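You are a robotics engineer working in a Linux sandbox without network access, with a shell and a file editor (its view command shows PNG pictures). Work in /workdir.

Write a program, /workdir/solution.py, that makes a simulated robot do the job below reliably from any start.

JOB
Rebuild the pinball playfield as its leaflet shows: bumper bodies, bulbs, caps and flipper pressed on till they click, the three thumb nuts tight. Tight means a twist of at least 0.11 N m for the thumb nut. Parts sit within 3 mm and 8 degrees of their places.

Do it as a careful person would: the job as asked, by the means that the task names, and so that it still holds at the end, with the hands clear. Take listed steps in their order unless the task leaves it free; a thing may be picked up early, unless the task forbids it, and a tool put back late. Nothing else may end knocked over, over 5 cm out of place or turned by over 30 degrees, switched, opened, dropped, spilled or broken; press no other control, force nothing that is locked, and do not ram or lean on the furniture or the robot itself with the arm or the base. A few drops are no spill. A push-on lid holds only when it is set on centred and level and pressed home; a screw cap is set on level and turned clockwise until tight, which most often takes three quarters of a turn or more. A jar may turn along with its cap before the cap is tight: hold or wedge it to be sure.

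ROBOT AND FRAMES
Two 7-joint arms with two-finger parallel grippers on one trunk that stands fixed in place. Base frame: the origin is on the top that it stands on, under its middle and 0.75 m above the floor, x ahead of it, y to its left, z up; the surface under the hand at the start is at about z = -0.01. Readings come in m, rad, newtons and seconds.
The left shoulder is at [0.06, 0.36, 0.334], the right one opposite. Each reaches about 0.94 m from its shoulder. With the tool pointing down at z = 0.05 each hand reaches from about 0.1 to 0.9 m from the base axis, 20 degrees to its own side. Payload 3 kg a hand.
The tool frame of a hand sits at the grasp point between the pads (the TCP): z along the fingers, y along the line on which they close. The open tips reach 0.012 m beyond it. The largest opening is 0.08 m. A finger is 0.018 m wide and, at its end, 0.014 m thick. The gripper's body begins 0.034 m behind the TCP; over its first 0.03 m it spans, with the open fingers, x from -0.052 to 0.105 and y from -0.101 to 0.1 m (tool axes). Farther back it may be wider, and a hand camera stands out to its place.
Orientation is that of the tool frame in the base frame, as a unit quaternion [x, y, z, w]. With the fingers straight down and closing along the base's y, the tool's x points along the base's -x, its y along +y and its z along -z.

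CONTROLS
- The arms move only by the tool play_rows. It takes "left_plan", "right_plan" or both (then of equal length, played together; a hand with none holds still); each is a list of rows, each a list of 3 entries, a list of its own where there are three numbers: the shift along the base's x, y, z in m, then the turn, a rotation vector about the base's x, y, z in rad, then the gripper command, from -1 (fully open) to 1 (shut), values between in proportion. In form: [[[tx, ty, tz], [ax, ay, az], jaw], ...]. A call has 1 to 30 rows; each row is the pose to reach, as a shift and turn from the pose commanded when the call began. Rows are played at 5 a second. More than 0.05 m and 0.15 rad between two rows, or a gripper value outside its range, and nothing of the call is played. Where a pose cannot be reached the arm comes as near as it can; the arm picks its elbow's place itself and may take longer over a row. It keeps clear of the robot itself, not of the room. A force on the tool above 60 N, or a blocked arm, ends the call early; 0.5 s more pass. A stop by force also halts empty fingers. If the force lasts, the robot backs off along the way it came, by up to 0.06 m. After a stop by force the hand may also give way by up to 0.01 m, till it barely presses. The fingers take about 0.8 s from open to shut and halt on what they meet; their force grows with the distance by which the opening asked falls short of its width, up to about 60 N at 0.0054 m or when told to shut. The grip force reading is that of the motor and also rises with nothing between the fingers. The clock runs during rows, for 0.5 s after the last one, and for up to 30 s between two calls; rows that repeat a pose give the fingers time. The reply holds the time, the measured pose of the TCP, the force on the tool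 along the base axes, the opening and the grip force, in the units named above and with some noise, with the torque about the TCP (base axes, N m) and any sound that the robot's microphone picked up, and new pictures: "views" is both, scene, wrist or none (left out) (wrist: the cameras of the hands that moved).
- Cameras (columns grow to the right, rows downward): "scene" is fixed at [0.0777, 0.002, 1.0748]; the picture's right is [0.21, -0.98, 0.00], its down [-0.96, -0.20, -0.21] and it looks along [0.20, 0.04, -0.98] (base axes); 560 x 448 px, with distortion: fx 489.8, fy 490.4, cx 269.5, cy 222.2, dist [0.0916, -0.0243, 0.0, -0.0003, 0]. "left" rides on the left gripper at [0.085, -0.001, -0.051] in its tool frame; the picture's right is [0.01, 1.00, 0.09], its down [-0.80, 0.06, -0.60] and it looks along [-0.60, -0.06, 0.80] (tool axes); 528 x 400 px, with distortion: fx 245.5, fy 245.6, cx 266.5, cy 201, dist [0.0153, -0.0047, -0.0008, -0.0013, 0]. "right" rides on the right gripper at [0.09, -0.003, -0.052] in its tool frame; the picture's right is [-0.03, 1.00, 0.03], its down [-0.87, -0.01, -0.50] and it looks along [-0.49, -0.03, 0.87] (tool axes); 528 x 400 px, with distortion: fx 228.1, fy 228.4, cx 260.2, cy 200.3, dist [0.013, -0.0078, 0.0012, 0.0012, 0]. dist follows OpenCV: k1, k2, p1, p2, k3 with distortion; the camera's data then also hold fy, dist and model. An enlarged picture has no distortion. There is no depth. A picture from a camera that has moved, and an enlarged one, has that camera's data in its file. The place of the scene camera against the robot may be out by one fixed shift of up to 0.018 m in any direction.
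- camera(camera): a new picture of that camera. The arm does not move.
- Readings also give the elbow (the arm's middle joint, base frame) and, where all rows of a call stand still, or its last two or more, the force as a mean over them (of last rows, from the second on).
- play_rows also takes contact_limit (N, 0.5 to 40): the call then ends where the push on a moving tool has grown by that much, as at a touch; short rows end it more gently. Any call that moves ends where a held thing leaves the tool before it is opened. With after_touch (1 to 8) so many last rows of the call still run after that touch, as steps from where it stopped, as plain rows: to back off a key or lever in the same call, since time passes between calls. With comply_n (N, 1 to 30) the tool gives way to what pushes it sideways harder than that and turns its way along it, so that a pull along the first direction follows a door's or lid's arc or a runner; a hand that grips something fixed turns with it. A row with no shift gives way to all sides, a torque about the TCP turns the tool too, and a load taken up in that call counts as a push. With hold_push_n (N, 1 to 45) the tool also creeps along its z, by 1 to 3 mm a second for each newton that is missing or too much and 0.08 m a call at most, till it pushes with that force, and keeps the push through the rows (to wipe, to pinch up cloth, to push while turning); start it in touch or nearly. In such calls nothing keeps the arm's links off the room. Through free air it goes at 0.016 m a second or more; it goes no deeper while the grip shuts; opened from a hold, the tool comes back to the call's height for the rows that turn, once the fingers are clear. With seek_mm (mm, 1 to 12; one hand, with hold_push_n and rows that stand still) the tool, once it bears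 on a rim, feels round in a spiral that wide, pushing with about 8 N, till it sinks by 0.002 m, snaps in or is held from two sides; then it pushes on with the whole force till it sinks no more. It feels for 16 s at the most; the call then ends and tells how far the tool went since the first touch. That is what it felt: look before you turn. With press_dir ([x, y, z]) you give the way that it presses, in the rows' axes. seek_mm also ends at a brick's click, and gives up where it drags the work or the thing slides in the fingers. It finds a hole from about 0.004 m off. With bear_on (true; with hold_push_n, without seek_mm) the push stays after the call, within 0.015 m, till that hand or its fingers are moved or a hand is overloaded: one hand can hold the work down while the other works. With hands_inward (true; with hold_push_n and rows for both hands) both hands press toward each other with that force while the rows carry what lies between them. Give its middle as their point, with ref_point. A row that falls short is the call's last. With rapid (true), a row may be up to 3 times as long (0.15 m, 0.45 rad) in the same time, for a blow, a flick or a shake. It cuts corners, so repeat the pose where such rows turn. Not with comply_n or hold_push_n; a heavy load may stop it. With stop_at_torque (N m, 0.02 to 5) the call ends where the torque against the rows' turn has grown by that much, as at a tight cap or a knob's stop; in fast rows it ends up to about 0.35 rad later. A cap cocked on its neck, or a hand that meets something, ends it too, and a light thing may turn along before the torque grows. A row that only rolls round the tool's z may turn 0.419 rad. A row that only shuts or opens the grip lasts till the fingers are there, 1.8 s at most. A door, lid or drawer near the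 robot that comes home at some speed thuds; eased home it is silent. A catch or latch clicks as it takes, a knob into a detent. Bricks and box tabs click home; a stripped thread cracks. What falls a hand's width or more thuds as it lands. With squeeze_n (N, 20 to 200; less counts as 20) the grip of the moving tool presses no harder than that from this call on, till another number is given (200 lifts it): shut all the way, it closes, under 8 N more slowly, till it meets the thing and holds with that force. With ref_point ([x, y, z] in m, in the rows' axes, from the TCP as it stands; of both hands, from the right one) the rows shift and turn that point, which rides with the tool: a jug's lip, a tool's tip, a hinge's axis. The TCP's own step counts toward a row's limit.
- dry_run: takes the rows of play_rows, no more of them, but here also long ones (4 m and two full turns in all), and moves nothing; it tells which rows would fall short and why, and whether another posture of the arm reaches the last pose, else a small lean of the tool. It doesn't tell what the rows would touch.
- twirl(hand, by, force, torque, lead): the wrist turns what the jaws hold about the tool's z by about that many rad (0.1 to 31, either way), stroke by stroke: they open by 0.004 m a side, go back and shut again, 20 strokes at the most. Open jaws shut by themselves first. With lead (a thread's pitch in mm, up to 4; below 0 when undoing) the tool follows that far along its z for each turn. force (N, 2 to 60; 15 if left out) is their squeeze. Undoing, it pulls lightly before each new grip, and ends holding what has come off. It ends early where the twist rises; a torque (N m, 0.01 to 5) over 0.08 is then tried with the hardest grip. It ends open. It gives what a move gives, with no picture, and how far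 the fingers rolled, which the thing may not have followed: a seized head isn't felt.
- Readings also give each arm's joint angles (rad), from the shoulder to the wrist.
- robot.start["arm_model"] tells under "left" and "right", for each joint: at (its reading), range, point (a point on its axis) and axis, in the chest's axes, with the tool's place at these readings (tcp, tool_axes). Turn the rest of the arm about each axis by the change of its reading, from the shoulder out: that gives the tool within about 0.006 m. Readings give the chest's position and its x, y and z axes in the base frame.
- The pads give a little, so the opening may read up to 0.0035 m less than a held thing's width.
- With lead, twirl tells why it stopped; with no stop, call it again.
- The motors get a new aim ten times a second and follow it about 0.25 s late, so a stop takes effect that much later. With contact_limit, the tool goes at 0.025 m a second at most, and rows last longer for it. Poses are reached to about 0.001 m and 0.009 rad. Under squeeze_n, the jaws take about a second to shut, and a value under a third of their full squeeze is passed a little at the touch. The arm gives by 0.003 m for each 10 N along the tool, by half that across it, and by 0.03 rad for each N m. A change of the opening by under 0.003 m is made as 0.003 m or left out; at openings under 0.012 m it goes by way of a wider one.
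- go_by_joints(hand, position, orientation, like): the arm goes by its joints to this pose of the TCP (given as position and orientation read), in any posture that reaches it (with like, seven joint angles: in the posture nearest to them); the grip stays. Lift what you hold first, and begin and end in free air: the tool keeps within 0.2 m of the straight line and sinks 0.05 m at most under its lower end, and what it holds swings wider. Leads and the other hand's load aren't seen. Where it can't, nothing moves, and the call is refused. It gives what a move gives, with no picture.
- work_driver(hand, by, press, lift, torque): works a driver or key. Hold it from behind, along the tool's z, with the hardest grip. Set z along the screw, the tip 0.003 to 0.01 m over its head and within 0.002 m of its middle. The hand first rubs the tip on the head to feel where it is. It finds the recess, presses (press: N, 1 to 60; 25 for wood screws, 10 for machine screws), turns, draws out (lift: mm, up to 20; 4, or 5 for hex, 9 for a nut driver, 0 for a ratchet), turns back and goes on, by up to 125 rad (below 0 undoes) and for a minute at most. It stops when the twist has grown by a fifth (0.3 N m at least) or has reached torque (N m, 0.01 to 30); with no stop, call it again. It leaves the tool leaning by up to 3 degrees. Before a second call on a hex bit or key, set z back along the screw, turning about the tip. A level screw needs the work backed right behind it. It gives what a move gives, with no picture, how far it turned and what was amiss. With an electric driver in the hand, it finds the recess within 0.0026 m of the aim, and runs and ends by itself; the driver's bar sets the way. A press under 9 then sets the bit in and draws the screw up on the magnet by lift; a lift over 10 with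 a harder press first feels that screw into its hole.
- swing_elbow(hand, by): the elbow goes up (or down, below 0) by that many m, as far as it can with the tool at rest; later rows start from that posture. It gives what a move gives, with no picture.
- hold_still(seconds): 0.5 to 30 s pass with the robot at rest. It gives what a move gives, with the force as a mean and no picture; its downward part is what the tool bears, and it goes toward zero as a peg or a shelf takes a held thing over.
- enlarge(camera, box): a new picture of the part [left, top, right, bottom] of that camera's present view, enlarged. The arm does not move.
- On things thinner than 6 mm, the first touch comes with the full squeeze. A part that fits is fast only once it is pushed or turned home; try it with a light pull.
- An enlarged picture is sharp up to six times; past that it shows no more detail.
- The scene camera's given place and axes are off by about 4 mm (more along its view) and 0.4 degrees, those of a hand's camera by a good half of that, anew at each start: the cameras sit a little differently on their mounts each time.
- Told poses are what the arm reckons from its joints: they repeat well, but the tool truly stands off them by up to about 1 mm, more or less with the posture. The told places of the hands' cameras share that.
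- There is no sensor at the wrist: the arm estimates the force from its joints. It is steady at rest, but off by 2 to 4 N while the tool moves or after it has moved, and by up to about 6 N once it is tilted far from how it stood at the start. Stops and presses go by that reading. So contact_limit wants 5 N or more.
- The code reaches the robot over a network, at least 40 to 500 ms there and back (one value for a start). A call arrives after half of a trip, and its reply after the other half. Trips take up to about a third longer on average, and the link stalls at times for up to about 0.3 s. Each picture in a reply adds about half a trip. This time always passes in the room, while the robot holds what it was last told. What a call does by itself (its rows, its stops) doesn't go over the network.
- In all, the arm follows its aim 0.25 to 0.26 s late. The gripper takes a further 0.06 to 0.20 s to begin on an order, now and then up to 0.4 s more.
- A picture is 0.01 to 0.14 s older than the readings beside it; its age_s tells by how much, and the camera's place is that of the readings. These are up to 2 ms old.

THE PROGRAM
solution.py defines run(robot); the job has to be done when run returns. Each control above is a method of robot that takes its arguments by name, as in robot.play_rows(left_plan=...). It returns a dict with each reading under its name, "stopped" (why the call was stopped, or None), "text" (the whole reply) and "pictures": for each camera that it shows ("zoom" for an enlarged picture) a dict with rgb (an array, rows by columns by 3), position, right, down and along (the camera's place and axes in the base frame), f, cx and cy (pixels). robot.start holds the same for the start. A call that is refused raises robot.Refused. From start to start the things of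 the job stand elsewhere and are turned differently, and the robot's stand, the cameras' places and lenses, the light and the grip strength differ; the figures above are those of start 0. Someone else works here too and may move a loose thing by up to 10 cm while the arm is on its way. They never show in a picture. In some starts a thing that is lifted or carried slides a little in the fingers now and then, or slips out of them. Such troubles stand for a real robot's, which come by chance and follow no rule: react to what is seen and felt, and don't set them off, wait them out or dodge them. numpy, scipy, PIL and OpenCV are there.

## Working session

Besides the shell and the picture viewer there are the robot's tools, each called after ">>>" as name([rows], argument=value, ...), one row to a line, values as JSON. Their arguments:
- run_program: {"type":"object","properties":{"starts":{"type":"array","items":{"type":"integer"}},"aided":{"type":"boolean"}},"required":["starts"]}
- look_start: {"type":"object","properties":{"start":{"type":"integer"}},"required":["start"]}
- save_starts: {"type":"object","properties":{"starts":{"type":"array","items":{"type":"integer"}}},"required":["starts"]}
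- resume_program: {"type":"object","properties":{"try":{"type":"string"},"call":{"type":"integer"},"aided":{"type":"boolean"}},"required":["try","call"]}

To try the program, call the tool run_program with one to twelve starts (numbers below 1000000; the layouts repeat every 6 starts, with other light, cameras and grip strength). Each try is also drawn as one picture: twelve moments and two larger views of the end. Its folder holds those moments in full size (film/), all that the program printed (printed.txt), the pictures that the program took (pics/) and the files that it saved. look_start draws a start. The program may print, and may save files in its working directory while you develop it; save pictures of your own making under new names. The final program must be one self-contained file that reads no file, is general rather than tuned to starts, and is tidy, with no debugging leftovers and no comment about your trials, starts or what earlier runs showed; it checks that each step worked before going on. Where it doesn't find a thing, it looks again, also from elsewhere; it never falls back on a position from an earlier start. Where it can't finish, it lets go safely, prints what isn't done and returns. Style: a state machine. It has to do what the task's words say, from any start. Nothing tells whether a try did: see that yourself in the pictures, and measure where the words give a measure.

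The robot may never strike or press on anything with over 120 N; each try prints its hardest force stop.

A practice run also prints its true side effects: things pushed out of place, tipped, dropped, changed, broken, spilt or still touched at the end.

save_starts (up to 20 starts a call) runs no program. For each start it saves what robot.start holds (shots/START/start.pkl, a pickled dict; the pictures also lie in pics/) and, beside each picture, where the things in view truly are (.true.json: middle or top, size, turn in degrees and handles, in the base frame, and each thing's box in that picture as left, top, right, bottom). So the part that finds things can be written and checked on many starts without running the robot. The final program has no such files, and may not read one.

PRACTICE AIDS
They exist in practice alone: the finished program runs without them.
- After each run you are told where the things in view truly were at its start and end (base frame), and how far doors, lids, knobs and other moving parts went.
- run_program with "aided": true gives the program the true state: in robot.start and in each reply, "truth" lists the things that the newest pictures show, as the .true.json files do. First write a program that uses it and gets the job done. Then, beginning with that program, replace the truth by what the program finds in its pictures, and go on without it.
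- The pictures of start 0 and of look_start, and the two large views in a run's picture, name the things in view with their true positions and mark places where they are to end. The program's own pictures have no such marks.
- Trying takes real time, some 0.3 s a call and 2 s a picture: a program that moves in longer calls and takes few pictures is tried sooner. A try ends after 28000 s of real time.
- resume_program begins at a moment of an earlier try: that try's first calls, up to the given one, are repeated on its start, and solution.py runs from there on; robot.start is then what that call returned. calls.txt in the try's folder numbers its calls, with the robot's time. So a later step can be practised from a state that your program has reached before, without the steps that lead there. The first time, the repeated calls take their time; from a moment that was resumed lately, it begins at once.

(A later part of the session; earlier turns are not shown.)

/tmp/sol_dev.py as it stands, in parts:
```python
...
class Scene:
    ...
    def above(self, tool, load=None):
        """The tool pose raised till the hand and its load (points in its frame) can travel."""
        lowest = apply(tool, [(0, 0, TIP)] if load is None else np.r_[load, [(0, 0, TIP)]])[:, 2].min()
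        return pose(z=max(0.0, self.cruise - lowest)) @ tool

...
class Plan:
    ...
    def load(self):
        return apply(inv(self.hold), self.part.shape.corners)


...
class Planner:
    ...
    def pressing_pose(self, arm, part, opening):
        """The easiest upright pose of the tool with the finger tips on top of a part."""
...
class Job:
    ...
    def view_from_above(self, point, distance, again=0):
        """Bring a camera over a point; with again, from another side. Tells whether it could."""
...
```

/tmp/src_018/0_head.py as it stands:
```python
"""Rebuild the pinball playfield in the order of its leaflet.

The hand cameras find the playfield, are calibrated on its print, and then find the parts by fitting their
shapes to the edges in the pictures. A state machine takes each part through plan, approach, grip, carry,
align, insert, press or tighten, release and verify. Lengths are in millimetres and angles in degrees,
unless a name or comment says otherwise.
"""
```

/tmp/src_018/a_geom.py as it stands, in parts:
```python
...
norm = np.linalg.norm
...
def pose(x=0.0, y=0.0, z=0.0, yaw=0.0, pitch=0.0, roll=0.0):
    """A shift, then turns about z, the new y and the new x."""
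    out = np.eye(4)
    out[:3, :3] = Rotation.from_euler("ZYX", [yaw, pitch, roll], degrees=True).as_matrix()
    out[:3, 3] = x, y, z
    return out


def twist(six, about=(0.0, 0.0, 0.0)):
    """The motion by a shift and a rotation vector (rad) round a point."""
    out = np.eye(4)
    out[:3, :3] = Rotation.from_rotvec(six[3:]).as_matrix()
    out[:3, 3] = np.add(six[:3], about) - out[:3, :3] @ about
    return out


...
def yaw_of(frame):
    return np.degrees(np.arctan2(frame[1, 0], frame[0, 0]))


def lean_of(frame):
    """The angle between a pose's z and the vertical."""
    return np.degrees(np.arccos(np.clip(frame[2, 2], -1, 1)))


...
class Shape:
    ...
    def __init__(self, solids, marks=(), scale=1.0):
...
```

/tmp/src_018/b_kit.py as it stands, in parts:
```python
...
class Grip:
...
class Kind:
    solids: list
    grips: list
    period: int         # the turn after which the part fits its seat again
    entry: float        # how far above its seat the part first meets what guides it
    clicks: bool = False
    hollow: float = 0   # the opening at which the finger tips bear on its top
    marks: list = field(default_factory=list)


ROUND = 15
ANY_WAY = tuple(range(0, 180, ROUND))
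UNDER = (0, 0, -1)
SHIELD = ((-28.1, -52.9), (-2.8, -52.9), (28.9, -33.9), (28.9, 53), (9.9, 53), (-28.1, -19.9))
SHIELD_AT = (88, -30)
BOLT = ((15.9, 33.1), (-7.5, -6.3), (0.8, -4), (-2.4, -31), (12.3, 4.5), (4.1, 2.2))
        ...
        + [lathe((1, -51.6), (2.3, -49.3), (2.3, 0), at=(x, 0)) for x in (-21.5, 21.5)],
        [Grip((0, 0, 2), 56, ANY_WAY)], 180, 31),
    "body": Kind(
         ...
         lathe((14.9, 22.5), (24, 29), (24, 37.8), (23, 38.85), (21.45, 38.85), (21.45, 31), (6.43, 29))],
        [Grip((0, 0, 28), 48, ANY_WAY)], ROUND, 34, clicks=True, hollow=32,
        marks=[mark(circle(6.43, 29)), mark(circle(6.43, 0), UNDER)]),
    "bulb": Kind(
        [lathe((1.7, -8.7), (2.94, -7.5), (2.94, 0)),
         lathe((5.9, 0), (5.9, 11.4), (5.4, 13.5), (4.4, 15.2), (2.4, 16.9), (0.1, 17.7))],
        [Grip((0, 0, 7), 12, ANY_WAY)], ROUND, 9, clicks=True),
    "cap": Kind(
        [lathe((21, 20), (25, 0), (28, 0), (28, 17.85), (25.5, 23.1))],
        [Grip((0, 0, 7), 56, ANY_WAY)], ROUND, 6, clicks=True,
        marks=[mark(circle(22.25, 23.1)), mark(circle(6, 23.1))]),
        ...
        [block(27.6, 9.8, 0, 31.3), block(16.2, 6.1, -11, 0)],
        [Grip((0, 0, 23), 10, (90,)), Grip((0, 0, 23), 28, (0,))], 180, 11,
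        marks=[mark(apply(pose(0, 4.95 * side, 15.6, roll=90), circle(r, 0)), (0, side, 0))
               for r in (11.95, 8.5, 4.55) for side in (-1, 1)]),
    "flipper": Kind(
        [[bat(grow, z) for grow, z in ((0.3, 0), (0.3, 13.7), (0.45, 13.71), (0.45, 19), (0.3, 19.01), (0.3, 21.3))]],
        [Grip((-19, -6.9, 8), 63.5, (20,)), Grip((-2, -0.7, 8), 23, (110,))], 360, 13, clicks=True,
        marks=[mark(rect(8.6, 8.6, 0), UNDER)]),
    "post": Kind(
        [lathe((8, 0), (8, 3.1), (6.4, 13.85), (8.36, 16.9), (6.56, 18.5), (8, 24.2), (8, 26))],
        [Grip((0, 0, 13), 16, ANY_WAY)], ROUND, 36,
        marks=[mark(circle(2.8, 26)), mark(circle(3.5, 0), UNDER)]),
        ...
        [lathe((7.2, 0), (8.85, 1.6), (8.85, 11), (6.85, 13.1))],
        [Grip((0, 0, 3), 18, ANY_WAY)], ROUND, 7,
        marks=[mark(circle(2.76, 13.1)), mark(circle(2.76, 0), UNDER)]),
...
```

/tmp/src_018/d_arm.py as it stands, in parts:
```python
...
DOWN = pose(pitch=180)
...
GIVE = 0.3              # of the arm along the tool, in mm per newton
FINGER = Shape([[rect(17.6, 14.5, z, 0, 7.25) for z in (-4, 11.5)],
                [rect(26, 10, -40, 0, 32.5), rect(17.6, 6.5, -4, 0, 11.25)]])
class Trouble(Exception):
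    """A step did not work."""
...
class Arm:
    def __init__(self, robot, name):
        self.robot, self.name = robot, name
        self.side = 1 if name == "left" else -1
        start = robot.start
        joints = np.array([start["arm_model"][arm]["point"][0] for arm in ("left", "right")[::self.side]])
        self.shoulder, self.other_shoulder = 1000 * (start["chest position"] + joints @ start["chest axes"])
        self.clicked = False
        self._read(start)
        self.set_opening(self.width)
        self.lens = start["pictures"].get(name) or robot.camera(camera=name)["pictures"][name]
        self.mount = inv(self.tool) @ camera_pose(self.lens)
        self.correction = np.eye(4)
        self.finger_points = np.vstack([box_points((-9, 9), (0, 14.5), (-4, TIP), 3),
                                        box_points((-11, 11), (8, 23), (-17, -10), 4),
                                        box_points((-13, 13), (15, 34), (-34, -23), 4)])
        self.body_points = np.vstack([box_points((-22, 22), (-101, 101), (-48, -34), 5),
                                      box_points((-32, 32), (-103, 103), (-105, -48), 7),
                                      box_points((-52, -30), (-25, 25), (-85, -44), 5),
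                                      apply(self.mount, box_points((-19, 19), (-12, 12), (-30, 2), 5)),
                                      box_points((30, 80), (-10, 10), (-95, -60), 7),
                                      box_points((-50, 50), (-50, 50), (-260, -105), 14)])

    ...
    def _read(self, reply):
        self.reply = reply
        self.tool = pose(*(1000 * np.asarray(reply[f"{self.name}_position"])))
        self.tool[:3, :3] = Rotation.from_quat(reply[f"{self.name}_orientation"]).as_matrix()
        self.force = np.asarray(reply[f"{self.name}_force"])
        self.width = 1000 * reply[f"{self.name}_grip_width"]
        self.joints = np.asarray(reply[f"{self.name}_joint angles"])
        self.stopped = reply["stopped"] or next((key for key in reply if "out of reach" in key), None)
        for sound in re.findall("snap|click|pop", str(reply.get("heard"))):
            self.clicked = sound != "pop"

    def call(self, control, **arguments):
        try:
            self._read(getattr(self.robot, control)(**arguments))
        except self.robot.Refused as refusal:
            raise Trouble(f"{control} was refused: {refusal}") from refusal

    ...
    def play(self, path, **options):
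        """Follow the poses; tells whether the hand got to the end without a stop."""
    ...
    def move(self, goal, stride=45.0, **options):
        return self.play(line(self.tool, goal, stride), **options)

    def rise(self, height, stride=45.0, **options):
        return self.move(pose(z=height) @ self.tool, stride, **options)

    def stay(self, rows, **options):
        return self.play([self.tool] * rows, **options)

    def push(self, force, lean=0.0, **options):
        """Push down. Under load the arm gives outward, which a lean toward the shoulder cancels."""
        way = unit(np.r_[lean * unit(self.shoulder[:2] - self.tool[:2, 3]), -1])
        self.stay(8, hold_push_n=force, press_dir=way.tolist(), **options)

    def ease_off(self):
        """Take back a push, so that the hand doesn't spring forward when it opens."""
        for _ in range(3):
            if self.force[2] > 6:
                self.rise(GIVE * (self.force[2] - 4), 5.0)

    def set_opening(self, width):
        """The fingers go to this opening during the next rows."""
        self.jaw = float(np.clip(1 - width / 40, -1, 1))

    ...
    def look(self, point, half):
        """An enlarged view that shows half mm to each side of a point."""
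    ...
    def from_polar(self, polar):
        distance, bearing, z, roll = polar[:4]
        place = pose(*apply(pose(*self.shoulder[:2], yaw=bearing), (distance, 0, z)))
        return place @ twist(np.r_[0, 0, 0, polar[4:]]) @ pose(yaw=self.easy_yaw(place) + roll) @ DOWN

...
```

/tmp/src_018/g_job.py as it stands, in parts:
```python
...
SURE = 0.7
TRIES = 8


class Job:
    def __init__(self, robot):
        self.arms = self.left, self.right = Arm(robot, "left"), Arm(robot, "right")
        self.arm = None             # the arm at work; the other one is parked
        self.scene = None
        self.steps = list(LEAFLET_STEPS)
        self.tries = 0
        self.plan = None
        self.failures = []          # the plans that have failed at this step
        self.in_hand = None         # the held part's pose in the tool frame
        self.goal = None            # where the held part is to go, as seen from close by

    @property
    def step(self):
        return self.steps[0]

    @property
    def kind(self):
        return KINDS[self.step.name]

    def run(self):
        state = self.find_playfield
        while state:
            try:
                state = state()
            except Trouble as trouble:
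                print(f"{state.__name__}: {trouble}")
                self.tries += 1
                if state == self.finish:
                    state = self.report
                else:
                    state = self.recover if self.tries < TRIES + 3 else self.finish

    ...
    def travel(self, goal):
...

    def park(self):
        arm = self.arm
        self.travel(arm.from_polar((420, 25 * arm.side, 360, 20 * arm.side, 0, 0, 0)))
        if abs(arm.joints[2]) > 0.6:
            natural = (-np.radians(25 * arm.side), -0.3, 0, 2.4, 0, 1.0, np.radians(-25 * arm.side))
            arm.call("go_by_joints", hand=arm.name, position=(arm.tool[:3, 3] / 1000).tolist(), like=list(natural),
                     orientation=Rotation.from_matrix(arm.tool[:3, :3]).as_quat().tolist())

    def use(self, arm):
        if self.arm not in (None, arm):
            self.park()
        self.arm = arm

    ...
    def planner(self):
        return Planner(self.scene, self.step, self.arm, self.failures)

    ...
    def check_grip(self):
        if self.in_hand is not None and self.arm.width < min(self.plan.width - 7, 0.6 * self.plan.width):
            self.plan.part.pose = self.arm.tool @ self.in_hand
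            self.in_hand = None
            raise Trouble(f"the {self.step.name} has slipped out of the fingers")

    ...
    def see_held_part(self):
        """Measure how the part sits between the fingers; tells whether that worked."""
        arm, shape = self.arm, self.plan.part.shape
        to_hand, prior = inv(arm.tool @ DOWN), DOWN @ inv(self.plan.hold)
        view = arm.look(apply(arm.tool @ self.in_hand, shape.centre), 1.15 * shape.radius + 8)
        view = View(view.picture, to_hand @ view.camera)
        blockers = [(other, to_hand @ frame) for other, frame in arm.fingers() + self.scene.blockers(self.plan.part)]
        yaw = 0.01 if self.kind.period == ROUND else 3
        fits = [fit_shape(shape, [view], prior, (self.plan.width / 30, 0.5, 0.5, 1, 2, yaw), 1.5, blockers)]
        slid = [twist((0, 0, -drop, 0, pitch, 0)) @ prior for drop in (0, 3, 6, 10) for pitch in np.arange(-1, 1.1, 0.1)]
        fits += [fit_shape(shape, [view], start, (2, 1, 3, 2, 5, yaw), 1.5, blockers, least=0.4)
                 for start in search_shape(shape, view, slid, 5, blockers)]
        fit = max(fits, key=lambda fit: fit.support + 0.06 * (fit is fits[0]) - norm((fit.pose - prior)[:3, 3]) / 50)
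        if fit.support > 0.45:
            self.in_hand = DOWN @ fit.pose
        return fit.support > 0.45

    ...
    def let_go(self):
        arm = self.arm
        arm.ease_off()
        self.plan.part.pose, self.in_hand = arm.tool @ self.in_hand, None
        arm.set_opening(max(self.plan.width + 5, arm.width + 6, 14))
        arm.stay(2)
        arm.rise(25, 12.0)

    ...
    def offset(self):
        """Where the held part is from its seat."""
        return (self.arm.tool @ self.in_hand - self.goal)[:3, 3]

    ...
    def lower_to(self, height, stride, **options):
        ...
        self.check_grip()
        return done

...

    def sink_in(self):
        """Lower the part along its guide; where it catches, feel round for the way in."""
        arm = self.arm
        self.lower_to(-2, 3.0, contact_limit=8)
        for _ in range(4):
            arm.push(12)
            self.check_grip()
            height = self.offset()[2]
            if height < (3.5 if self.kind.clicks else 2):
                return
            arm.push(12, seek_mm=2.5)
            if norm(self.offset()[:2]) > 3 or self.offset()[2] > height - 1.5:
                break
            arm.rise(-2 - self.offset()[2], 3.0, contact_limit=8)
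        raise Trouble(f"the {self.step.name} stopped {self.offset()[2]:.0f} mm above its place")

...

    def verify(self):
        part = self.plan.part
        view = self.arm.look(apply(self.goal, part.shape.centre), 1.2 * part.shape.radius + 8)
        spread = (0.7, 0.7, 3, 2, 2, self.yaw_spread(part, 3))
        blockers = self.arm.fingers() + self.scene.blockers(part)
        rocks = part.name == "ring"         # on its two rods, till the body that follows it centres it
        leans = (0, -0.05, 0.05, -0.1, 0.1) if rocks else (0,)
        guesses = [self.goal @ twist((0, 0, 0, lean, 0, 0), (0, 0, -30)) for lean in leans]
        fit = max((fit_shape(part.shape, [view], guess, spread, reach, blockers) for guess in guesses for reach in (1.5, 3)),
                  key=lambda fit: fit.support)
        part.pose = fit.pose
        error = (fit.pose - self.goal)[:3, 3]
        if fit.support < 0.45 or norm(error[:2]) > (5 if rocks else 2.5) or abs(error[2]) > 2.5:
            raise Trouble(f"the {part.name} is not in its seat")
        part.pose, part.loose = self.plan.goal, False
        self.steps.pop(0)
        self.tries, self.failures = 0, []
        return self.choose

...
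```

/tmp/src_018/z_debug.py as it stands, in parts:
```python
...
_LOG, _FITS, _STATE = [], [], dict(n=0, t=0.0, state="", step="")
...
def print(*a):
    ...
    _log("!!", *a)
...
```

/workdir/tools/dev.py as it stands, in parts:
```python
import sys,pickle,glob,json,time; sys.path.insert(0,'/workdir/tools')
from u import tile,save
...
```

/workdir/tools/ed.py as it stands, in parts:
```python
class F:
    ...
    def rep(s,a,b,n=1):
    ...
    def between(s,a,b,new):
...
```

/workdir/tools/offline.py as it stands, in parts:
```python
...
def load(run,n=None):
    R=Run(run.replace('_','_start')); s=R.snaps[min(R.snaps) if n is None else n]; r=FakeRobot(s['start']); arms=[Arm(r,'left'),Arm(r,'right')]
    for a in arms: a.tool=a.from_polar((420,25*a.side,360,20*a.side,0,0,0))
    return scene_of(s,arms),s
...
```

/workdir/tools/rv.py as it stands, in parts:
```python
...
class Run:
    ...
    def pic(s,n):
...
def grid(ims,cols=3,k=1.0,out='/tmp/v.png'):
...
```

```bash
cd /workdir/tools && cat > /tmp/e1.py <<'E'
import sys; sys.path.insert(0,'/workdir/tools')
from ed import F
F('0_head.py').rep("press or tighten, release and verify. Lengths are in millimetres and angles in degrees,\nunless","press or tighten, and verify. Lengths are in millimetres and angles in degrees, unless\n").rep("\n a name","\na name")
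F('a_geom.py').rep('''def lean_of(frame):
    """The angle between a pose's z and the vertical."""
    return np.degrees(np.arccos(np.clip(frame[2, 2], -1, 1)))
''','''def fallen(frame):
    """Whether a pose is nearer to lying, or to standing on its head, than to upright."""
    return frame[2, 2] < 0.7
''')
j=F('g_job.py')
j.between('    def park(self):','    def use(self','''    def park(self):
        self.travel(self.arm.home)
        if abs(self.arm.joints[2]) > 0.6:
            self.arm.unwind()

''')
j.between('    def sink_in(self):','    def verify(self):','''    def feel_down(self):
        """Lower the part till it meets something; slowly where its seat is near."""
        for height, stride in ((5, 2.5), (-2, 1.0)):
            if not self.arm.rise(min(0.0, height - self.offset()[2]), stride, contact_limit=8):
                break
        self.arm.push(12)
        self.check_grip()

    def sink_in(self):
        """Lower the part along its guide; where it catches, feel round for the way in."""
        for _ in range(4):
            self.feel_down()
            height = self.offset()[2]
            if height < (3.5 if self.kind.clicks else 2):
                return
            self.arm.push(12, seek_mm=2.5)
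            if norm(self.offset()[:2]) > 3 or self.offset()[2] > height - 1.5:
                break
        raise Trouble(f"the {self.step.name} stopped {self.offset()[2]:.0f} mm above its place")

    def insert(self):
        self.sounds.clear()
        self.sink_in()
        self.let_go()
        return self.press if self.kind.clicks else self.verify

    def press(self):
        """Press the part home with the finger tips: in the grip it may slide before it clicks."""
        arm, opening = self.arm, self.kind.hollow * self.scene.scale
        self.plan.part.pose = self.goal
        tool = self.planner().pressing_pose(arm, self.plan.part, opening)
        self.travel(self.scene.above(tool))
        arm.set_opening(opening)
        arm.stay(1)
        arm.move(pose(z=8) @ tool, 10.0)
        heard = len(self.sounds)
        arm.move(pose(z=-3) @ tool, 1.5, contact_limit=6)
        arm.push(12)
        if arm.tool[2, 3] < tool[2, 3] + 5:
            for force in (28, 45):
                if len(self.sounds) == heard:
                    arm.push(force, lean=0.22)
            if not self.clicked:
                arm.rise(-GIVE * 10, 0.7)
        arm.ease_off()
        arm.rise(20, 10.0)
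        arm.set_opening(self.plan.width + 15)
        arm.stay(1)
        if not self.clicked:
            raise Trouble(f"the {self.step.name} did not click")
        return self.verify

    def start_thread(self):
        self.lower_to(0, 1.5, contact_limit=6)
        self.arm.push(5)
        self.check_grip()
        if self.offset()[2] > self.kind.entry * self.scene.scale + 2:
            raise Trouble("the nut did not get down to its stud")
        self.plan.part.pose, self.in_hand = self.arm.tool @ self.in_hand, None
        return self.tighten

    def tighten(self):
        """Run the nut down. The hand wanders as it twirls, so it is set right again every two turns."""
        arm, plan = self.arm, self.plan
        wrist, (x, y, z) = arm.joints[6], arm.tool[:3, 3]
        lowest = (self.goal @ plan.hold)[2, 3]
        for _ in range(8):
            arm.call("twirl", hand=arm.name, by=4 * np.pi, force=20, torque=NUT_TORQUE, lead=NUT_LEAD)
            tight = "twist" in str(arm.stopped)
            z = max(lowest, z - NUT_LEAD * float(arm.reply.get("fingers rolled", 0)) / (2 * np.pi))
            arm.set_opening(plan.width + 9)
            if tight:
                break
            arm.move(pose(x, y, z, yaw_of(arm.tool @ DOWN)) @ DOWN, 1.0)
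        plan.part.pose = pose(z=z - lowest) @ self.goal
        arm.rise(25, 12.0)
        arm.roll(wrist - arm.joints[6])
        if not tight:
            raise Trouble("the nut did not come tight")
        return self.verify

''')
j.rep('''        self.arms = self.left, self.right = Arm(robot, "left"), Arm(robot, "right")
''','''        self.sounds = []            # what was heard since the part was set into its seat
        self.arms = self.left, self.right = [Arm(robot, name, self.sounds) for name in ("left", "right")]
''')
j.rep('''    def run(self):
''','''    @property
    def clicked(self):
        """A click says that the part is home, a pop that it has come off again."""
        return bool(self.sounds) and self.sounds[-1] != "pop"

    def run(self):
''')
j.rep("TRIES = 8\n","TRIES = 12                  # at one step\nNUT_TORQUE = 0.16           # N m\nNUT_LEAD = 1.0\n")
j.rep("0.06 * (fit is fits[0])","0.12 * (fit is fits[0])")
a=F('d_arm.py')
a.rep("def __init__(self, robot, name):\n        self.robot, self.name = robot, name","def __init__(self, robot, name, sounds):\n        self.robot, self.name, self.sounds = robot, name, sounds")
a.rep("        self.clicked = False\n","        self.home = self.from_polar((420, 25 * self.side, 360, 20 * self.side, 0, 0, 0))\n")
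a.rep('''        for sound in re.findall("snap|click|pop", str(reply.get("heard"))):
            self.clicked = sound != "pop"
''','''        self.sounds += re.findall("snap|click|pop", str(reply.get("heard")))
''')
a.rep('''    def stay(self''','''    def roll(self, rad):
        self.play([self.tool @ twist((0, 0, 0, 0, 0, a)) for a in np.linspace(0, rad, int(abs(rad) / 0.14) + 2)[1:]])

    def unwind(self):
        """Go home by the joints, which brings the elbow and the wrist back to their natural posture."""
        self.rise(max(0.0, self.home[2, 3] - self.tool[2, 3]))
        turn = -0.44 * self.side
        self.call("go_by_joints", hand=self.name, position=(self.home[:3, 3] / 1000).tolist(),
                  orientation=Rotation.from_matrix(self.home[:3, :3]).as_quat().tolist(),
                  like=[-turn, -0.3, 0, 2.4, 0, 1.0, 2.6 * turn])

    def stay(self''')
F('b_kit.py').rep("Grip((0, 0, 3), 18","Grip((0, 0, 4), 18")
E
python3 /tmp/e1.py; python3 - <<'E'
import pickle
s=pickle.load(open('/workdir/shots/0/start.pkl','rb'))
for h in('left','right'): print({k:v for k,v in s['arm_model'][h].items() if k in('at','range','axis')})
E
grep -h -B1 go_by /workdir/runs/018_start22/log.txt | cut -c1-260
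```

```text
{'at': [0.01239, -0.28641, 0.0199, 2.56354, 0.0082, 0.86516, 0.02618], 'range': [[-2.86234, 2.86234], [-1.72788, 1.72788], [-2.86234, 2.86234], [0.10472, 3.03687], [-2.86234, 2.86234], [-0.57596, 3.12414], [-3.64774, 2.07694]], 'axis': [[0.0, 0.0, -1.0], [0.0124, 0.9999, 0.0], [0.2824, -0.0035, -0.9593], [0.0316, 0.9995, 0.0056], [-0.7604, 0.0204, 0.6491], [0.0263, 0.9997, -0.0006], [0.0008, 0.0005, 1.0]]}
{'at': [0.46949, 0.0733, 0.09146, 1.89578, -0.00733, 1.17338, 0.56357], 'range': [[-2.86234, 2.86234], [-1.72788, 1.72788], [-2.86234, 2.86234], [0.10472, 3.03687], [-2.86234, 2.86234], [-0.57596, 3.12414], [-3.64774, 2.07694]], 'axis': [[0.0, 0.0, 1.0], [-0.4525, 0.8918, 0.0], [0.0653, 0.0332, 0.9973], [-0.5318, 0.8468, 0.0067], [0.7793, 0.4925, -0.3876], [-0.5342, 0.8453, 0.0], [-0.0004, -0.0003, -1.0]]}
 19 t49.3 play_ r (16, [-56.7, -197.5, 59.7])  P [440.7, -538.0, 360.4] F [0.8, 2.0, 2.0] w 80.1  
 20 t55.3 go_by r   P [440.4, -537.7, 360.6] F [3.1, 0.8, 3.6] w 80.1  
--
 130 t198.9 play_ r (22, [24.7, -665.5, 286.9])  P [440.7, -537.8, 359.8] F [1.5, 1.4, 0.7] w 35.2  
 131 t200.1 go_by r   P [440.8, -537.8, 359.7] F [1.0, 2.2, 0.9] w 35.2  
--
 180 t285.2 play_ l (27, [26.3, 408.5, 265.7])  P [440.5, 537.0, 360.7] F [-1.1, 0.1, -0.6] w 60.5  
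 181 t290.2 go_by l   P [440.9, 537.1, 360.4] F [-2.1, -0.4, -0.1] w 60.5  
--
 599 t1301.9 play_ l (18, [-60.6, 221.3, 83.4])  P [441.4, 537.4, 360.6] F [-0.1, -1.2, 0.4] w 26.4  
 600 t1304.1 go_by l   P [441.2, 537.5, 360.2] F [-0.7, 0.1, 0.6] w 26.4  
--
 627 t1525.5 play_ r (20, [143.1, -524.5, 258.9])  P [440.9, -537.3, 360.2] F [0.8, 2.1, 1.7] w 26.4  
 628 t1526.5 go_by r   P [441.0, -537.3, 360.2] F [0.6, 2.0, 1.6] w 26.4  
```

```bash
cd /workdir/tools && cat > /tmp/e2.py <<'E'
import sys; sys.path.insert(0,'/workdir/tools')
from ed import F
a=F('d_arm.py')
a.between("    def roll(self","    def stay(self",'''    def turn_wrist(self, angle):
        """Roll the tool till the last joint reads this angle (rad)."""
        turn = self.side * (self.joints[6] - angle)
        self.play([self.tool @ twist((0, 0, 0, 0, 0, a)) for a in np.linspace(0, turn, int(abs(turn) / 0.14) + 2)])

    def unwind(self):
        """Go home by the joints, which brings the elbow and the wrist back to their natural posture."""
        self.rise(max(0.0, self.home[2, 3] - self.tool[2, 3]))
        self.call("go_by_joints", hand=self.name, position=(self.home[:3, 3] / 1000).tolist(),
                  orientation=Rotation.from_matrix(self.home[:3, :3]).as_quat().tolist(), like=NATURAL_POSTURE)

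''')
a.rep("FINGER = Shape","NATURAL_POSTURE = [-0.44, -0.3, 0.0, 2.4, 0.0, 1.0, -0.44]\nFINGER = Shape")

k=F('b_kit.py')
k.rep('''    marks: list = field(default_factory=list)
''','''    waist: tuple = ()   # the heights between which it is gripped when it has fallen over
    lies: tuple = ()    # what may point up when it has fallen over: angles from its z, and round it
    marks: list = field(default_factory=list)
''')
k.rep('''UNDER = (0, 0, -1)
''','''UNDER = (0, 0, -1)
ON_SIDE, ON_HEAD = (90, 0), (180, 0)
''')
k.rep("56, ANY_WAY)], 180, 31),","56, ANY_WAY)], 180, 31, waist=(1.5, 7.8), lies=((63, 90), ON_HEAD)),")
k.rep("clicks=True, hollow=32,\n","clicks=True, hollow=32,\n        waist=(29, 37.8), lies=((72.6, 0), ON_HEAD),\n")
k.rep("ROUND, 9, clicks=True),","ROUND, 9, clicks=True, waist=(0, 12), lies=(ON_SIDE,)),")
k.rep("ROUND, 6, clicks=True,","ROUND, 6, clicks=True, waist=(0, 17.8), lies=(ON_SIDE, ON_HEAD),")
k.rep("28, (0,))], 180, 11,\n","28, (0,))], 180, 11,\n        waist=(10, 31), lies=((90, 90), ON_SIDE, ON_HEAD),\n")
k.rep("360, 13, clicks=True,\n","360, 13, clicks=True,\n        waist=(5, 21), lies=((90, 117), (90, 283), ON_HEAD),\n")
k.rep("16, ANY_WAY)], ROUND, 36,","16, ANY_WAY)], ROUND, 36, waist=(15, 26), lies=(ON_SIDE, ON_HEAD),")
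k.rep("18, ANY_WAY)], ROUND, 7,","18, ANY_WAY)], ROUND, 7, waist=(1.6, 11), lies=(ON_SIDE, ON_HEAD),")
E
python3 /tmp/e2.py; sed -i "s/arms=\[Arm(r,'left'),Arm(r,'right')\]/arms=[Arm(r,'left',[]),Arm(r,'right',[])]/" offline.py
cat > /tmp/hook_dropall.py <<'E'
def _HOOK(job):
    def carry():
        arm, plan = job.arm, job.plan
        job.travel(job.scene.above(arm.tool, plan.load))
        pos = (arm.tool @ job.in_hand)[:3, 3]
        arm.set_opening(min(80, plan.width + 22))
        arm.play([arm.tool, pose(0, 15 * arm.side) @ arm.tool, pose(0, 30 * arm.side) @ arm.tool]); job.in_hand = None
        arm.stay(10)
        for again in (0,):
            if job.view_from_above(np.r_[pos[:2], job.scene.table], 330, again): arm.look(np.r_[pos[:2], job.scene.table], 120)
        _EXTRA.setdefault("drops", []).append((plan.part.name, pos, _STATE["n"]))
        plan.part.loose = False
        job.steps.pop(0); job.tries = 0; job.failures = []
        return job.choose
    job.carry = carry
    def skip():
        job.arm.move(job.scene.above(job.arm.tool), 12.0)
        job.steps.pop(0); job.tries = 0
        if job.plan: job.plan.part.loose = False
        return job.choose
    job.recover = job.find_part = skip
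E
cd /workdir && python3 tools/build.py hook=/tmp/hook_dropall.py
```

```text
1711 lines
```

>>> run_program(starts=[0,3], aided=true)

```text
start 0: the program ran to its end; ended at 640 s after 380 calls; force stops 0; side effects: pin skirt0 was dropped, not set down; picture: runs/020_start0/film.png
truly, at the start (base frame, m): bumper skirt middle [0.358, 0.244, -0.003], turned -80.0 degrees; bumper ring middle [0.52, -0.174, 0.023], turned -93.0 degrees; bumper skirt middle [0.3, 0.359, -0.003], turned -139.0 degrees; bumper ring middle [0.515, -0.26, 0.023], turned -93.0 degrees; green post middle [0.169, 0.181, 0.003], turned 95.0 degrees; green post middle [0.249, 0.134, 0.003], turned 88.0 degrees; green post middle [0.207, 0.061, 0.003], turned 57.0 degrees; slingshot shield middle [0.365, -0.18, 0.002], turned -93.0 degrees; purple target middle [0.444, -0.256, 0.017], turned -93.0 degrees; red bumper body middle [0.451, 0.198, 0.009], turned 68.0 degrees; white bulb middle [0.45, -0.146, 0.012], turned 87.0 degrees; red bumper cap middle [0.539, 0.195, 0.001], turned 77.0 degrees; blue bumper body middle [0.442, 0.298, 0.009], turned 66.0 degrees; white bulb middle [0.447, -0.189, 0.012], turned 87.0 degrees; blue bumper cap middle [0.632, 0.329, 0.001], turned 63.0 degrees; thumb nut middle [0.17, -0.008, -0.003], turned 115.0 degrees
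truly, at the end (base frame, m): bumper skirt middle [0.357, 0.246, -0.003], turned -78.0 degrees; bumper ring middle [0.52, -0.173, 0.023], turned -93.0 degrees; bumper skirt middle [0.299, 0.359, -0.003], turned -139.0 degrees; bumper ring middle [0.516, -0.259, 0.023], turned -92.0 degrees; green post middle [0.169, 0.181, 0.003], turned 95.0 degrees; green post middle [0.249, 0.135, 0.003], turned 88.0 degrees; green post middle [0.207, 0.06, 0.003], turned 55.0 degrees; slingshot shield middle [0.327, -0.162, 0.001], turned -51.0 degrees; purple target middle [0.407, -0.236, -0.005], turned 8.0 degrees; red bumper body middle [0.451, 0.197, 0.009], turned 68.0 degrees; white bulb middle [0.45, -0.146, 0.012], turned 87.0 degrees; red bumper cap middle [0.525, 0.156, 0.001], turned 76.0 degrees; blue bumper body middle [0.424, 0.276, 0.009], turned 118.0 degrees; white bulb middle [0.447, -0.189, 0.012], turned 87.0 degrees; blue bumper cap middle [0.621, 0.298, 0.001], turned 64.0 degrees; thumb nut middle [0.169, -0.009, -0.003], turned 116.0 degrees
calls 380 t 639.8 cpu 37

start 3: the program ran to its end; ended at 623 s after 400 calls; force stops 0; side effects: pin post2 was dropped, not set down; picture: runs/020_start3/film.png
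truly, at the start (base frame, m): bumper skirt middle [0.384, 0.201, -0.001], turned -78.0 degrees; bumper ring middle [0.498, -0.227, 0.025], turned -100.0 degrees; bumper skirt middle [0.333, 0.341, -0.001], turned -123.0 degrees; bumper ring middle [0.483, -0.315, 0.025], turned -100.0 degrees; green post middle [0.237, 0.167, 0.005], turned 103.0 degrees; green post middle [0.233, 0.077, 0.005], turned 89.0 degrees; green post middle [0.273, 0.134, 0.005], turned 56.0 degrees; slingshot shield middle [0.339, -0.216, 0.004], turned -100.0 degrees; purple target middle [0.41, -0.302, 0.02], turned -100.0 degrees; red bumper body middle [0.484, 0.203, 0.011], turned 90.0 degrees; white bulb middle [0.429, -0.191, 0.014], turned 80.0 degrees; red bumper cap middle [0.563, 0.157, 0.003], turned 78.0 degrees; blue bumper body middle [0.498, 0.27, 0.011], turned 84.0 degrees; white bulb middle [0.422, -0.235, 0.014], turned 80.0 degrees; blue bumper cap middle [0.602, 0.299, 0.003], turned 105.0 degrees; thumb nut middle [0.188, 0.005, -0.001], turned 90.0 degrees
truly, at the end (base frame, m): bumper skirt middle [0.384, 0.201, -0.001], turned -78.0 degrees; bumper ring middle [0.498, -0.227, 0.025], turned -100.0 degrees; bumper skirt middle [0.352, 0.298, -0.001], turned -117.0 degrees; bumper ring middle [0.483, -0.314, 0.025], turned -100.0 degrees; green post middle [0.127, 0.115, -0.001], turned 123.0 degrees; green post middle [0.233, 0.077, 0.005], turned 88.0 degrees; green post middle [0.272, 0.134, 0.005], turned 58.0 degrees; slingshot shield middle [0.321, -0.222, 0.004], turned -101.0 degrees; purple target middle [0.411, -0.303, 0.02], turned -100.0 degrees; red bumper body middle [0.484, 0.202, 0.011], turned 89.0 degrees; white bulb middle [0.427, -0.188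, 0.015], turned 78.0 degrees; red bumper cap middle [0.563, 0.158, 0.003], turned 78.0 degrees; blue bumper body middle [0.498, 0.27, 0.011], turned 83.0 degrees; white bulb middle [0.422, -0.235, 0.014], turned 67.0 degrees; blue bumper cap middle [0.577, 0.279, 0.003], turned 104.0 degrees; thumb nut middle [0.188, 0.005, -0.001], turned 89.0 degrees
calls 400 t 623.1 cpu 41
```

```bash
cd /workdir/tools && python3 - <<'E'
from rv import *
ims=[]
for r,names in (('020_start0',('target','flipper','shield')),('020_start3',('post','bulb','flipper'))):
    R=Run(r); D=pickle.load(open(R.d+'/dbg.pkl','rb'))['extra']['drops']
    print([(n,k) for n,p,k in D])
    for nm in names:
        ks=[k for n,p,k in D if n==nm]
        ims.append(R.pic(ks[-1])['rgb'])
grid(ims,3,.8)
E
```

```text
[('skirt', 107), ('skirt', 123), ('ring', 139), ('ring', 155), ('body', 174), ('body', 190), ('cap', 208), ('cap', 224), ('target', 243), ('flipper', 260), ('post', 277), ('post', 293), ('post', 309), ('shield', 328), ('nut', 344), ('nut', 360), ('nut', 376)]
[('skirt', 97), ('skirt', 115), ('ring', 131), ('ring', 147), ('body', 163), ('body', 180), ('bulb', 196), ('bulb', 212), ('cap', 228), ('cap', 244), ('target', 261), ('flipper', 279), ('post', 298), ('post', 314), ('post', 330), ('shield', 351), ('nut', 367), ('nut', 383), ('nut', 399)]
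```

View /tmp/v.png

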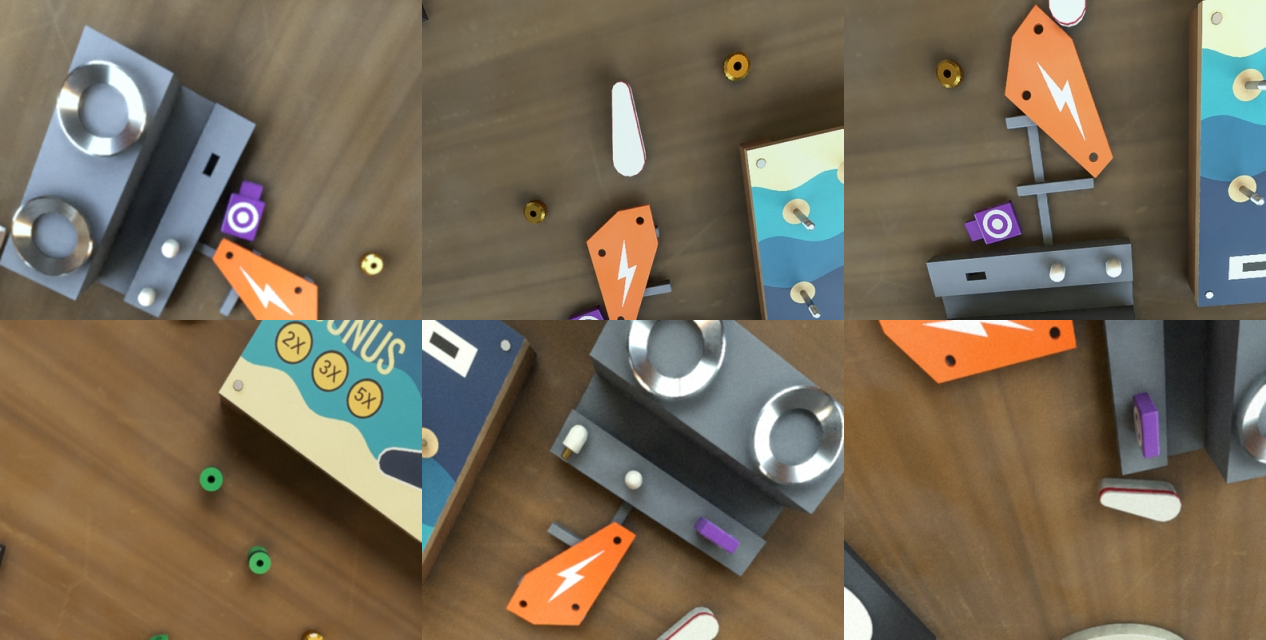

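```bash
cd /workdir && awk '/== find_tray/{f=1} /== survey/{f=0} f' runs/020_start0/log.txt | cut -c1-170; grep -h missing runs/020_*/log.txt;  awk '/== find_tray/{f=1} /== survey/{f=0} f' runs/018_start22/log.txt | grep fit | cut -c1-170; grep -h "fit#.* tray" runs/018_*/log.txt | cut -c1-100
```

```text
== find_tray yellow skirt at (-75, 42) (after call 34)
 35 dry every row is in reach
 36 t90.0 play_ l (10, [92.1, -276.0, -54.4])  P [474.7, -181.9, 256.2] F [1.2, -0.8, 1.7] w 79.9  
 37 enlarge
    fit#13 tray 0.62 [ 446.19 -213.36   -9.66  -93.09   -0.      0.  ] d [ 2.29  0.41 -0.03 -0.   -0.    0.06]
 38 enlarge
    fit#14 ring 0.86 [ 520.32 -174.08   43.91  -93.09    0.04    0.08] d [-0.85 -0.71  0.06  0.04 -0.08 -0.  ]
 39 enlarge
    fit#15 ring 0.84 [ 515.68 -260.01   43.89  -93.1    -0.11    0.12] d [-0.77  0.27  0.04 -0.11 -0.11 -0.01]
 40 enlarge
 41 enlarge
 42 enlarge
    fit#16 target 0.77 [ 444.04 -256.35    7.46  -92.92    0.07    0.06] d [-0.53  0.03 -0.1   0.07 -0.06  0.18]
   missing [('bulb', 'white')]
   missing []
    fit#13 tray 0.66 [ 429.71 -201.55   -8.52  -91.54   -0.     -0.01] d [ 1.46 -5.61 -0.14 -0.    0.02  4.97]
    fit#14 ring 0.92 [ 505.84 -158.55   47.44  -91.55    0.03   -0.07] d [-1.04  0.31 -0.06  0.03  0.07 -0.  ]
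    fit#15 ring 0.86 [ 503.5  -248.28   47.46  -91.55   -0.05   -0.06] d [-0.96  0.46 -0.03 -0.05  0.06 -0.  ]
    fit#16 target 0.80 [ 428.73 -246.45    9.48  -91.45    0.27    0.07] d [-0.27 -2.29 -0.1   0.27 -0.08  0.09]
    fit#13 tray 0.79 [ 432.7  -244.69   -9.94  -93.99   -0.01   -0.01] d [ 0.6  -1.06 -0.05 -0.01  0
    fit#13 tray 0.58 [ 446.24 -212.92   -9.34  -93.05    0.01   -0.01] d [-1.19  1.56 -0.12  0.01  0
    fit#13 tray 0.80 [ 417.08 -215.79   -6.03  -93.54   -0.      0.01] d [ 1.49 -1.4  -0.24 -0.   -0
    fit#13 tray 0.14 [ 524.49 -163.43   -2.46  -79.03   -0.      0.  ] d [ 1.1   5.9   0.02 -0.   -0
    fit#14 tray 0.14 [ 313.27 -191.92   -2.46  103.16    0.     -0.  ] d [-0.72  0.4   0.02 -0.   -0
    fit#15 tray 0.21 [243.33  15.2   -2.5  -79.44   0.    -0.  ] d [ 7.3  -4.4  -0.02 -0.    0.   -0
    fit#16 tray 0.07 [217.81 146.08  -2.48 107.43   0.     0.  ] d [-1.1   8.78  0.   -0.    0.    1
    fit#17 tray 0.07 [ 297.19  486.58   -2.47 -176.51   -0.01    0.  ] d [ 3.58  6.06  0.01 -0.    0
    fit#18 tray 0.30 [514.72 332.87  -2.47  10.6   -0.     0.  ] d [ 4.88  3.53  0.01  0.   -0.   -5
    fit#19 tray 0.59 [ 466.36 -174.26   -2.62  -79.42   -0.01    0.  ] d [-2.09  3.96 -0.13 -0.01 -0
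    fit#13 tray 0.60 [ 417.68 -259.3    -7.96  -99.7    -0.01   -0.02] d [ 0.6  -1.75 -0.16 -0.    0
    fit#13 tray 0.66 [ 429.71 -201.55   -8.52  -91.54   -0.     -0.01] d [ 1.46 -5.61 -0.14 -0.    0
    fit#13 tray 0.68 [ 433.44 -245.55   -9.85  -94.46   -0.01    0.04] d [ 1.86 -5.88  0.1  -0.01 -0
    fit#13 tray 0.60 [ 445.81 -212.64   -9.63  -93.08    0.01   -0.02] d [-0.63  1.28 -0.21  0.01  0
    fit#13 tray 0.79 [ 416.45 -215.51   -6.03  -93.52   -0.     -0.01] d [-1.17 -0.68 -0.15 -0.    0
    fit#13 tray 0.55 [ 465.21 -173.96   -1.72  -79.47    0.02   -0.03] d [ 0.69 -3.48 -0.27  0.01  0
    fit#13 tray 0.63 [ 417.84 -259.34   -7.98  -99.71    0.     -0.02] d [-0.26 -5.58 -0.16  0.01  0
    fit#13 tray 0.59 [ 431.48 -201.51   -8.59  -91.36   -0.      0.01] d [ 0.19 -0.89  0.14 -0.   -0
```

```bash
cd /workdir/tools && python3 rv.py 020_0 c40 c41 13 018_20 c37 13 19 k=0.7; awk '/== find_tray/{f=1} /== survey/{f=0} f' ../runs/018_start20/log.txt | head -5 | cut -c1-170;  awk '/== find_part white/{f=1} /== choose/{f=0} f' ../runs/018_start22/log.txt | head -12 | cut -c1-170
```

```text
== find_tray yellow skirt at (-75, 42) (after call 32)
 33 dry every row is in reach
 34 t75.3 play_ l (10, [33.7, -292.3, -75.0])  P [386.9, -155.9, 248.7] F [-0.3, 0.1, 0.2] w 80.0  
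 35 enlarge
    fit#13 tray 0.14 [ 524.49 -163.43   -2.46  -79.03   -0.      0.  ] d [ 1.1   5.9   0.02 -0.   -0.    0.36]
== find_part white bulb at (-75, 42) (after call 256)
 257 dry every row is in reach
 258 t414.1 play_ l (13, [-17.6, -270.4, 139.9])  P [404.9, -234.2, 247.7] F [-2.9, -1.0, 0.5] w 79.7  
 259 enlarge
    fit#101 bulb 1.00 [ 431.33 -131.72    9.83  -91.54   -0.06   -0.04] d [ 0.35 -0.25  0.25 -0.06  0.04  0.  ]
 260 enlarge
    fit#102 bulb 0.83 [ 430.18 -176.48    9.68  -91.53   -0.02    0.02] d [-0.21  0.13  0.1  -0.02 -0.02  0.01]Traceback (most recent call last):
  File "/workdir/tools/rv.py", line 33, in <module>
    elif a[0]=='c': ims.append(R.pic(int(a[1:]))['rgb'])
                               ~~~~~^^^^^^^^^^^^
  File "/workdir/tools/rv.py", line 11, in pic
    f=s.file[n]; p=dict(s.meta[n]) if s.meta else json.load(open(f[:-3]+'json')); p['rgb']=cv2.imread(f)[...,::-1].copy(); p['n']=n; return p
      ~~~~~~^^^
KeyError: 37
```

View /tmp/v.png

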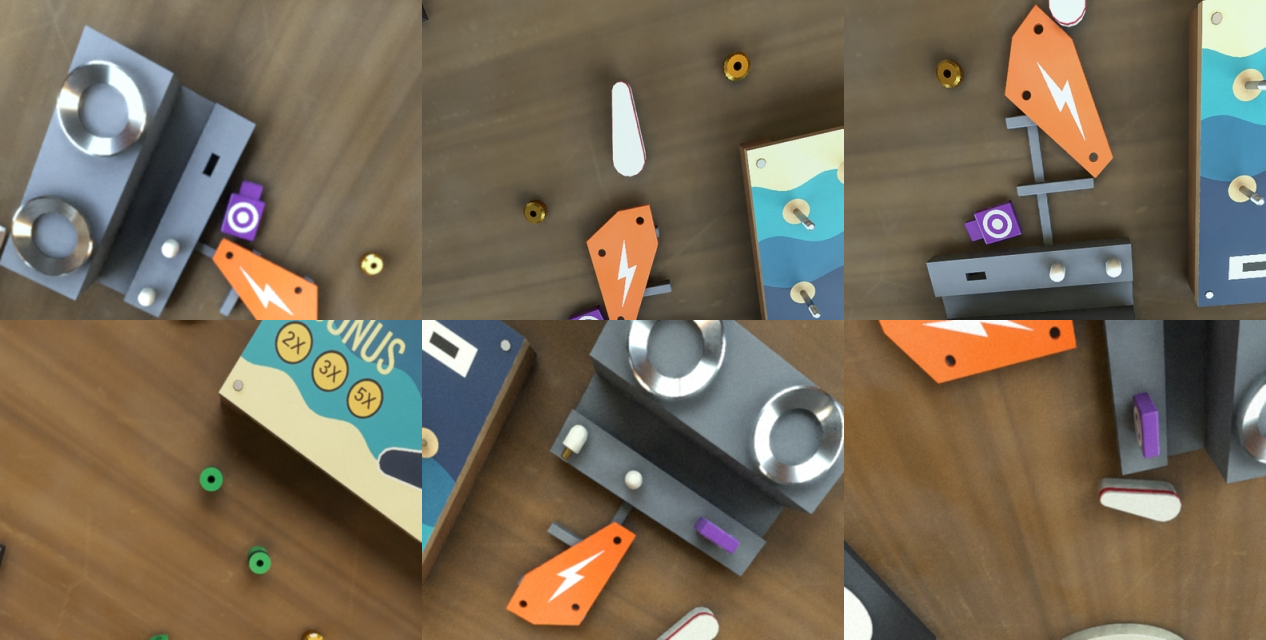

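```bash
cd /workdir/tools && python3 rv.py 020_0 c40 c41 13 018_20 c35 13 19 k=0.7
```

```text
(no output)
```

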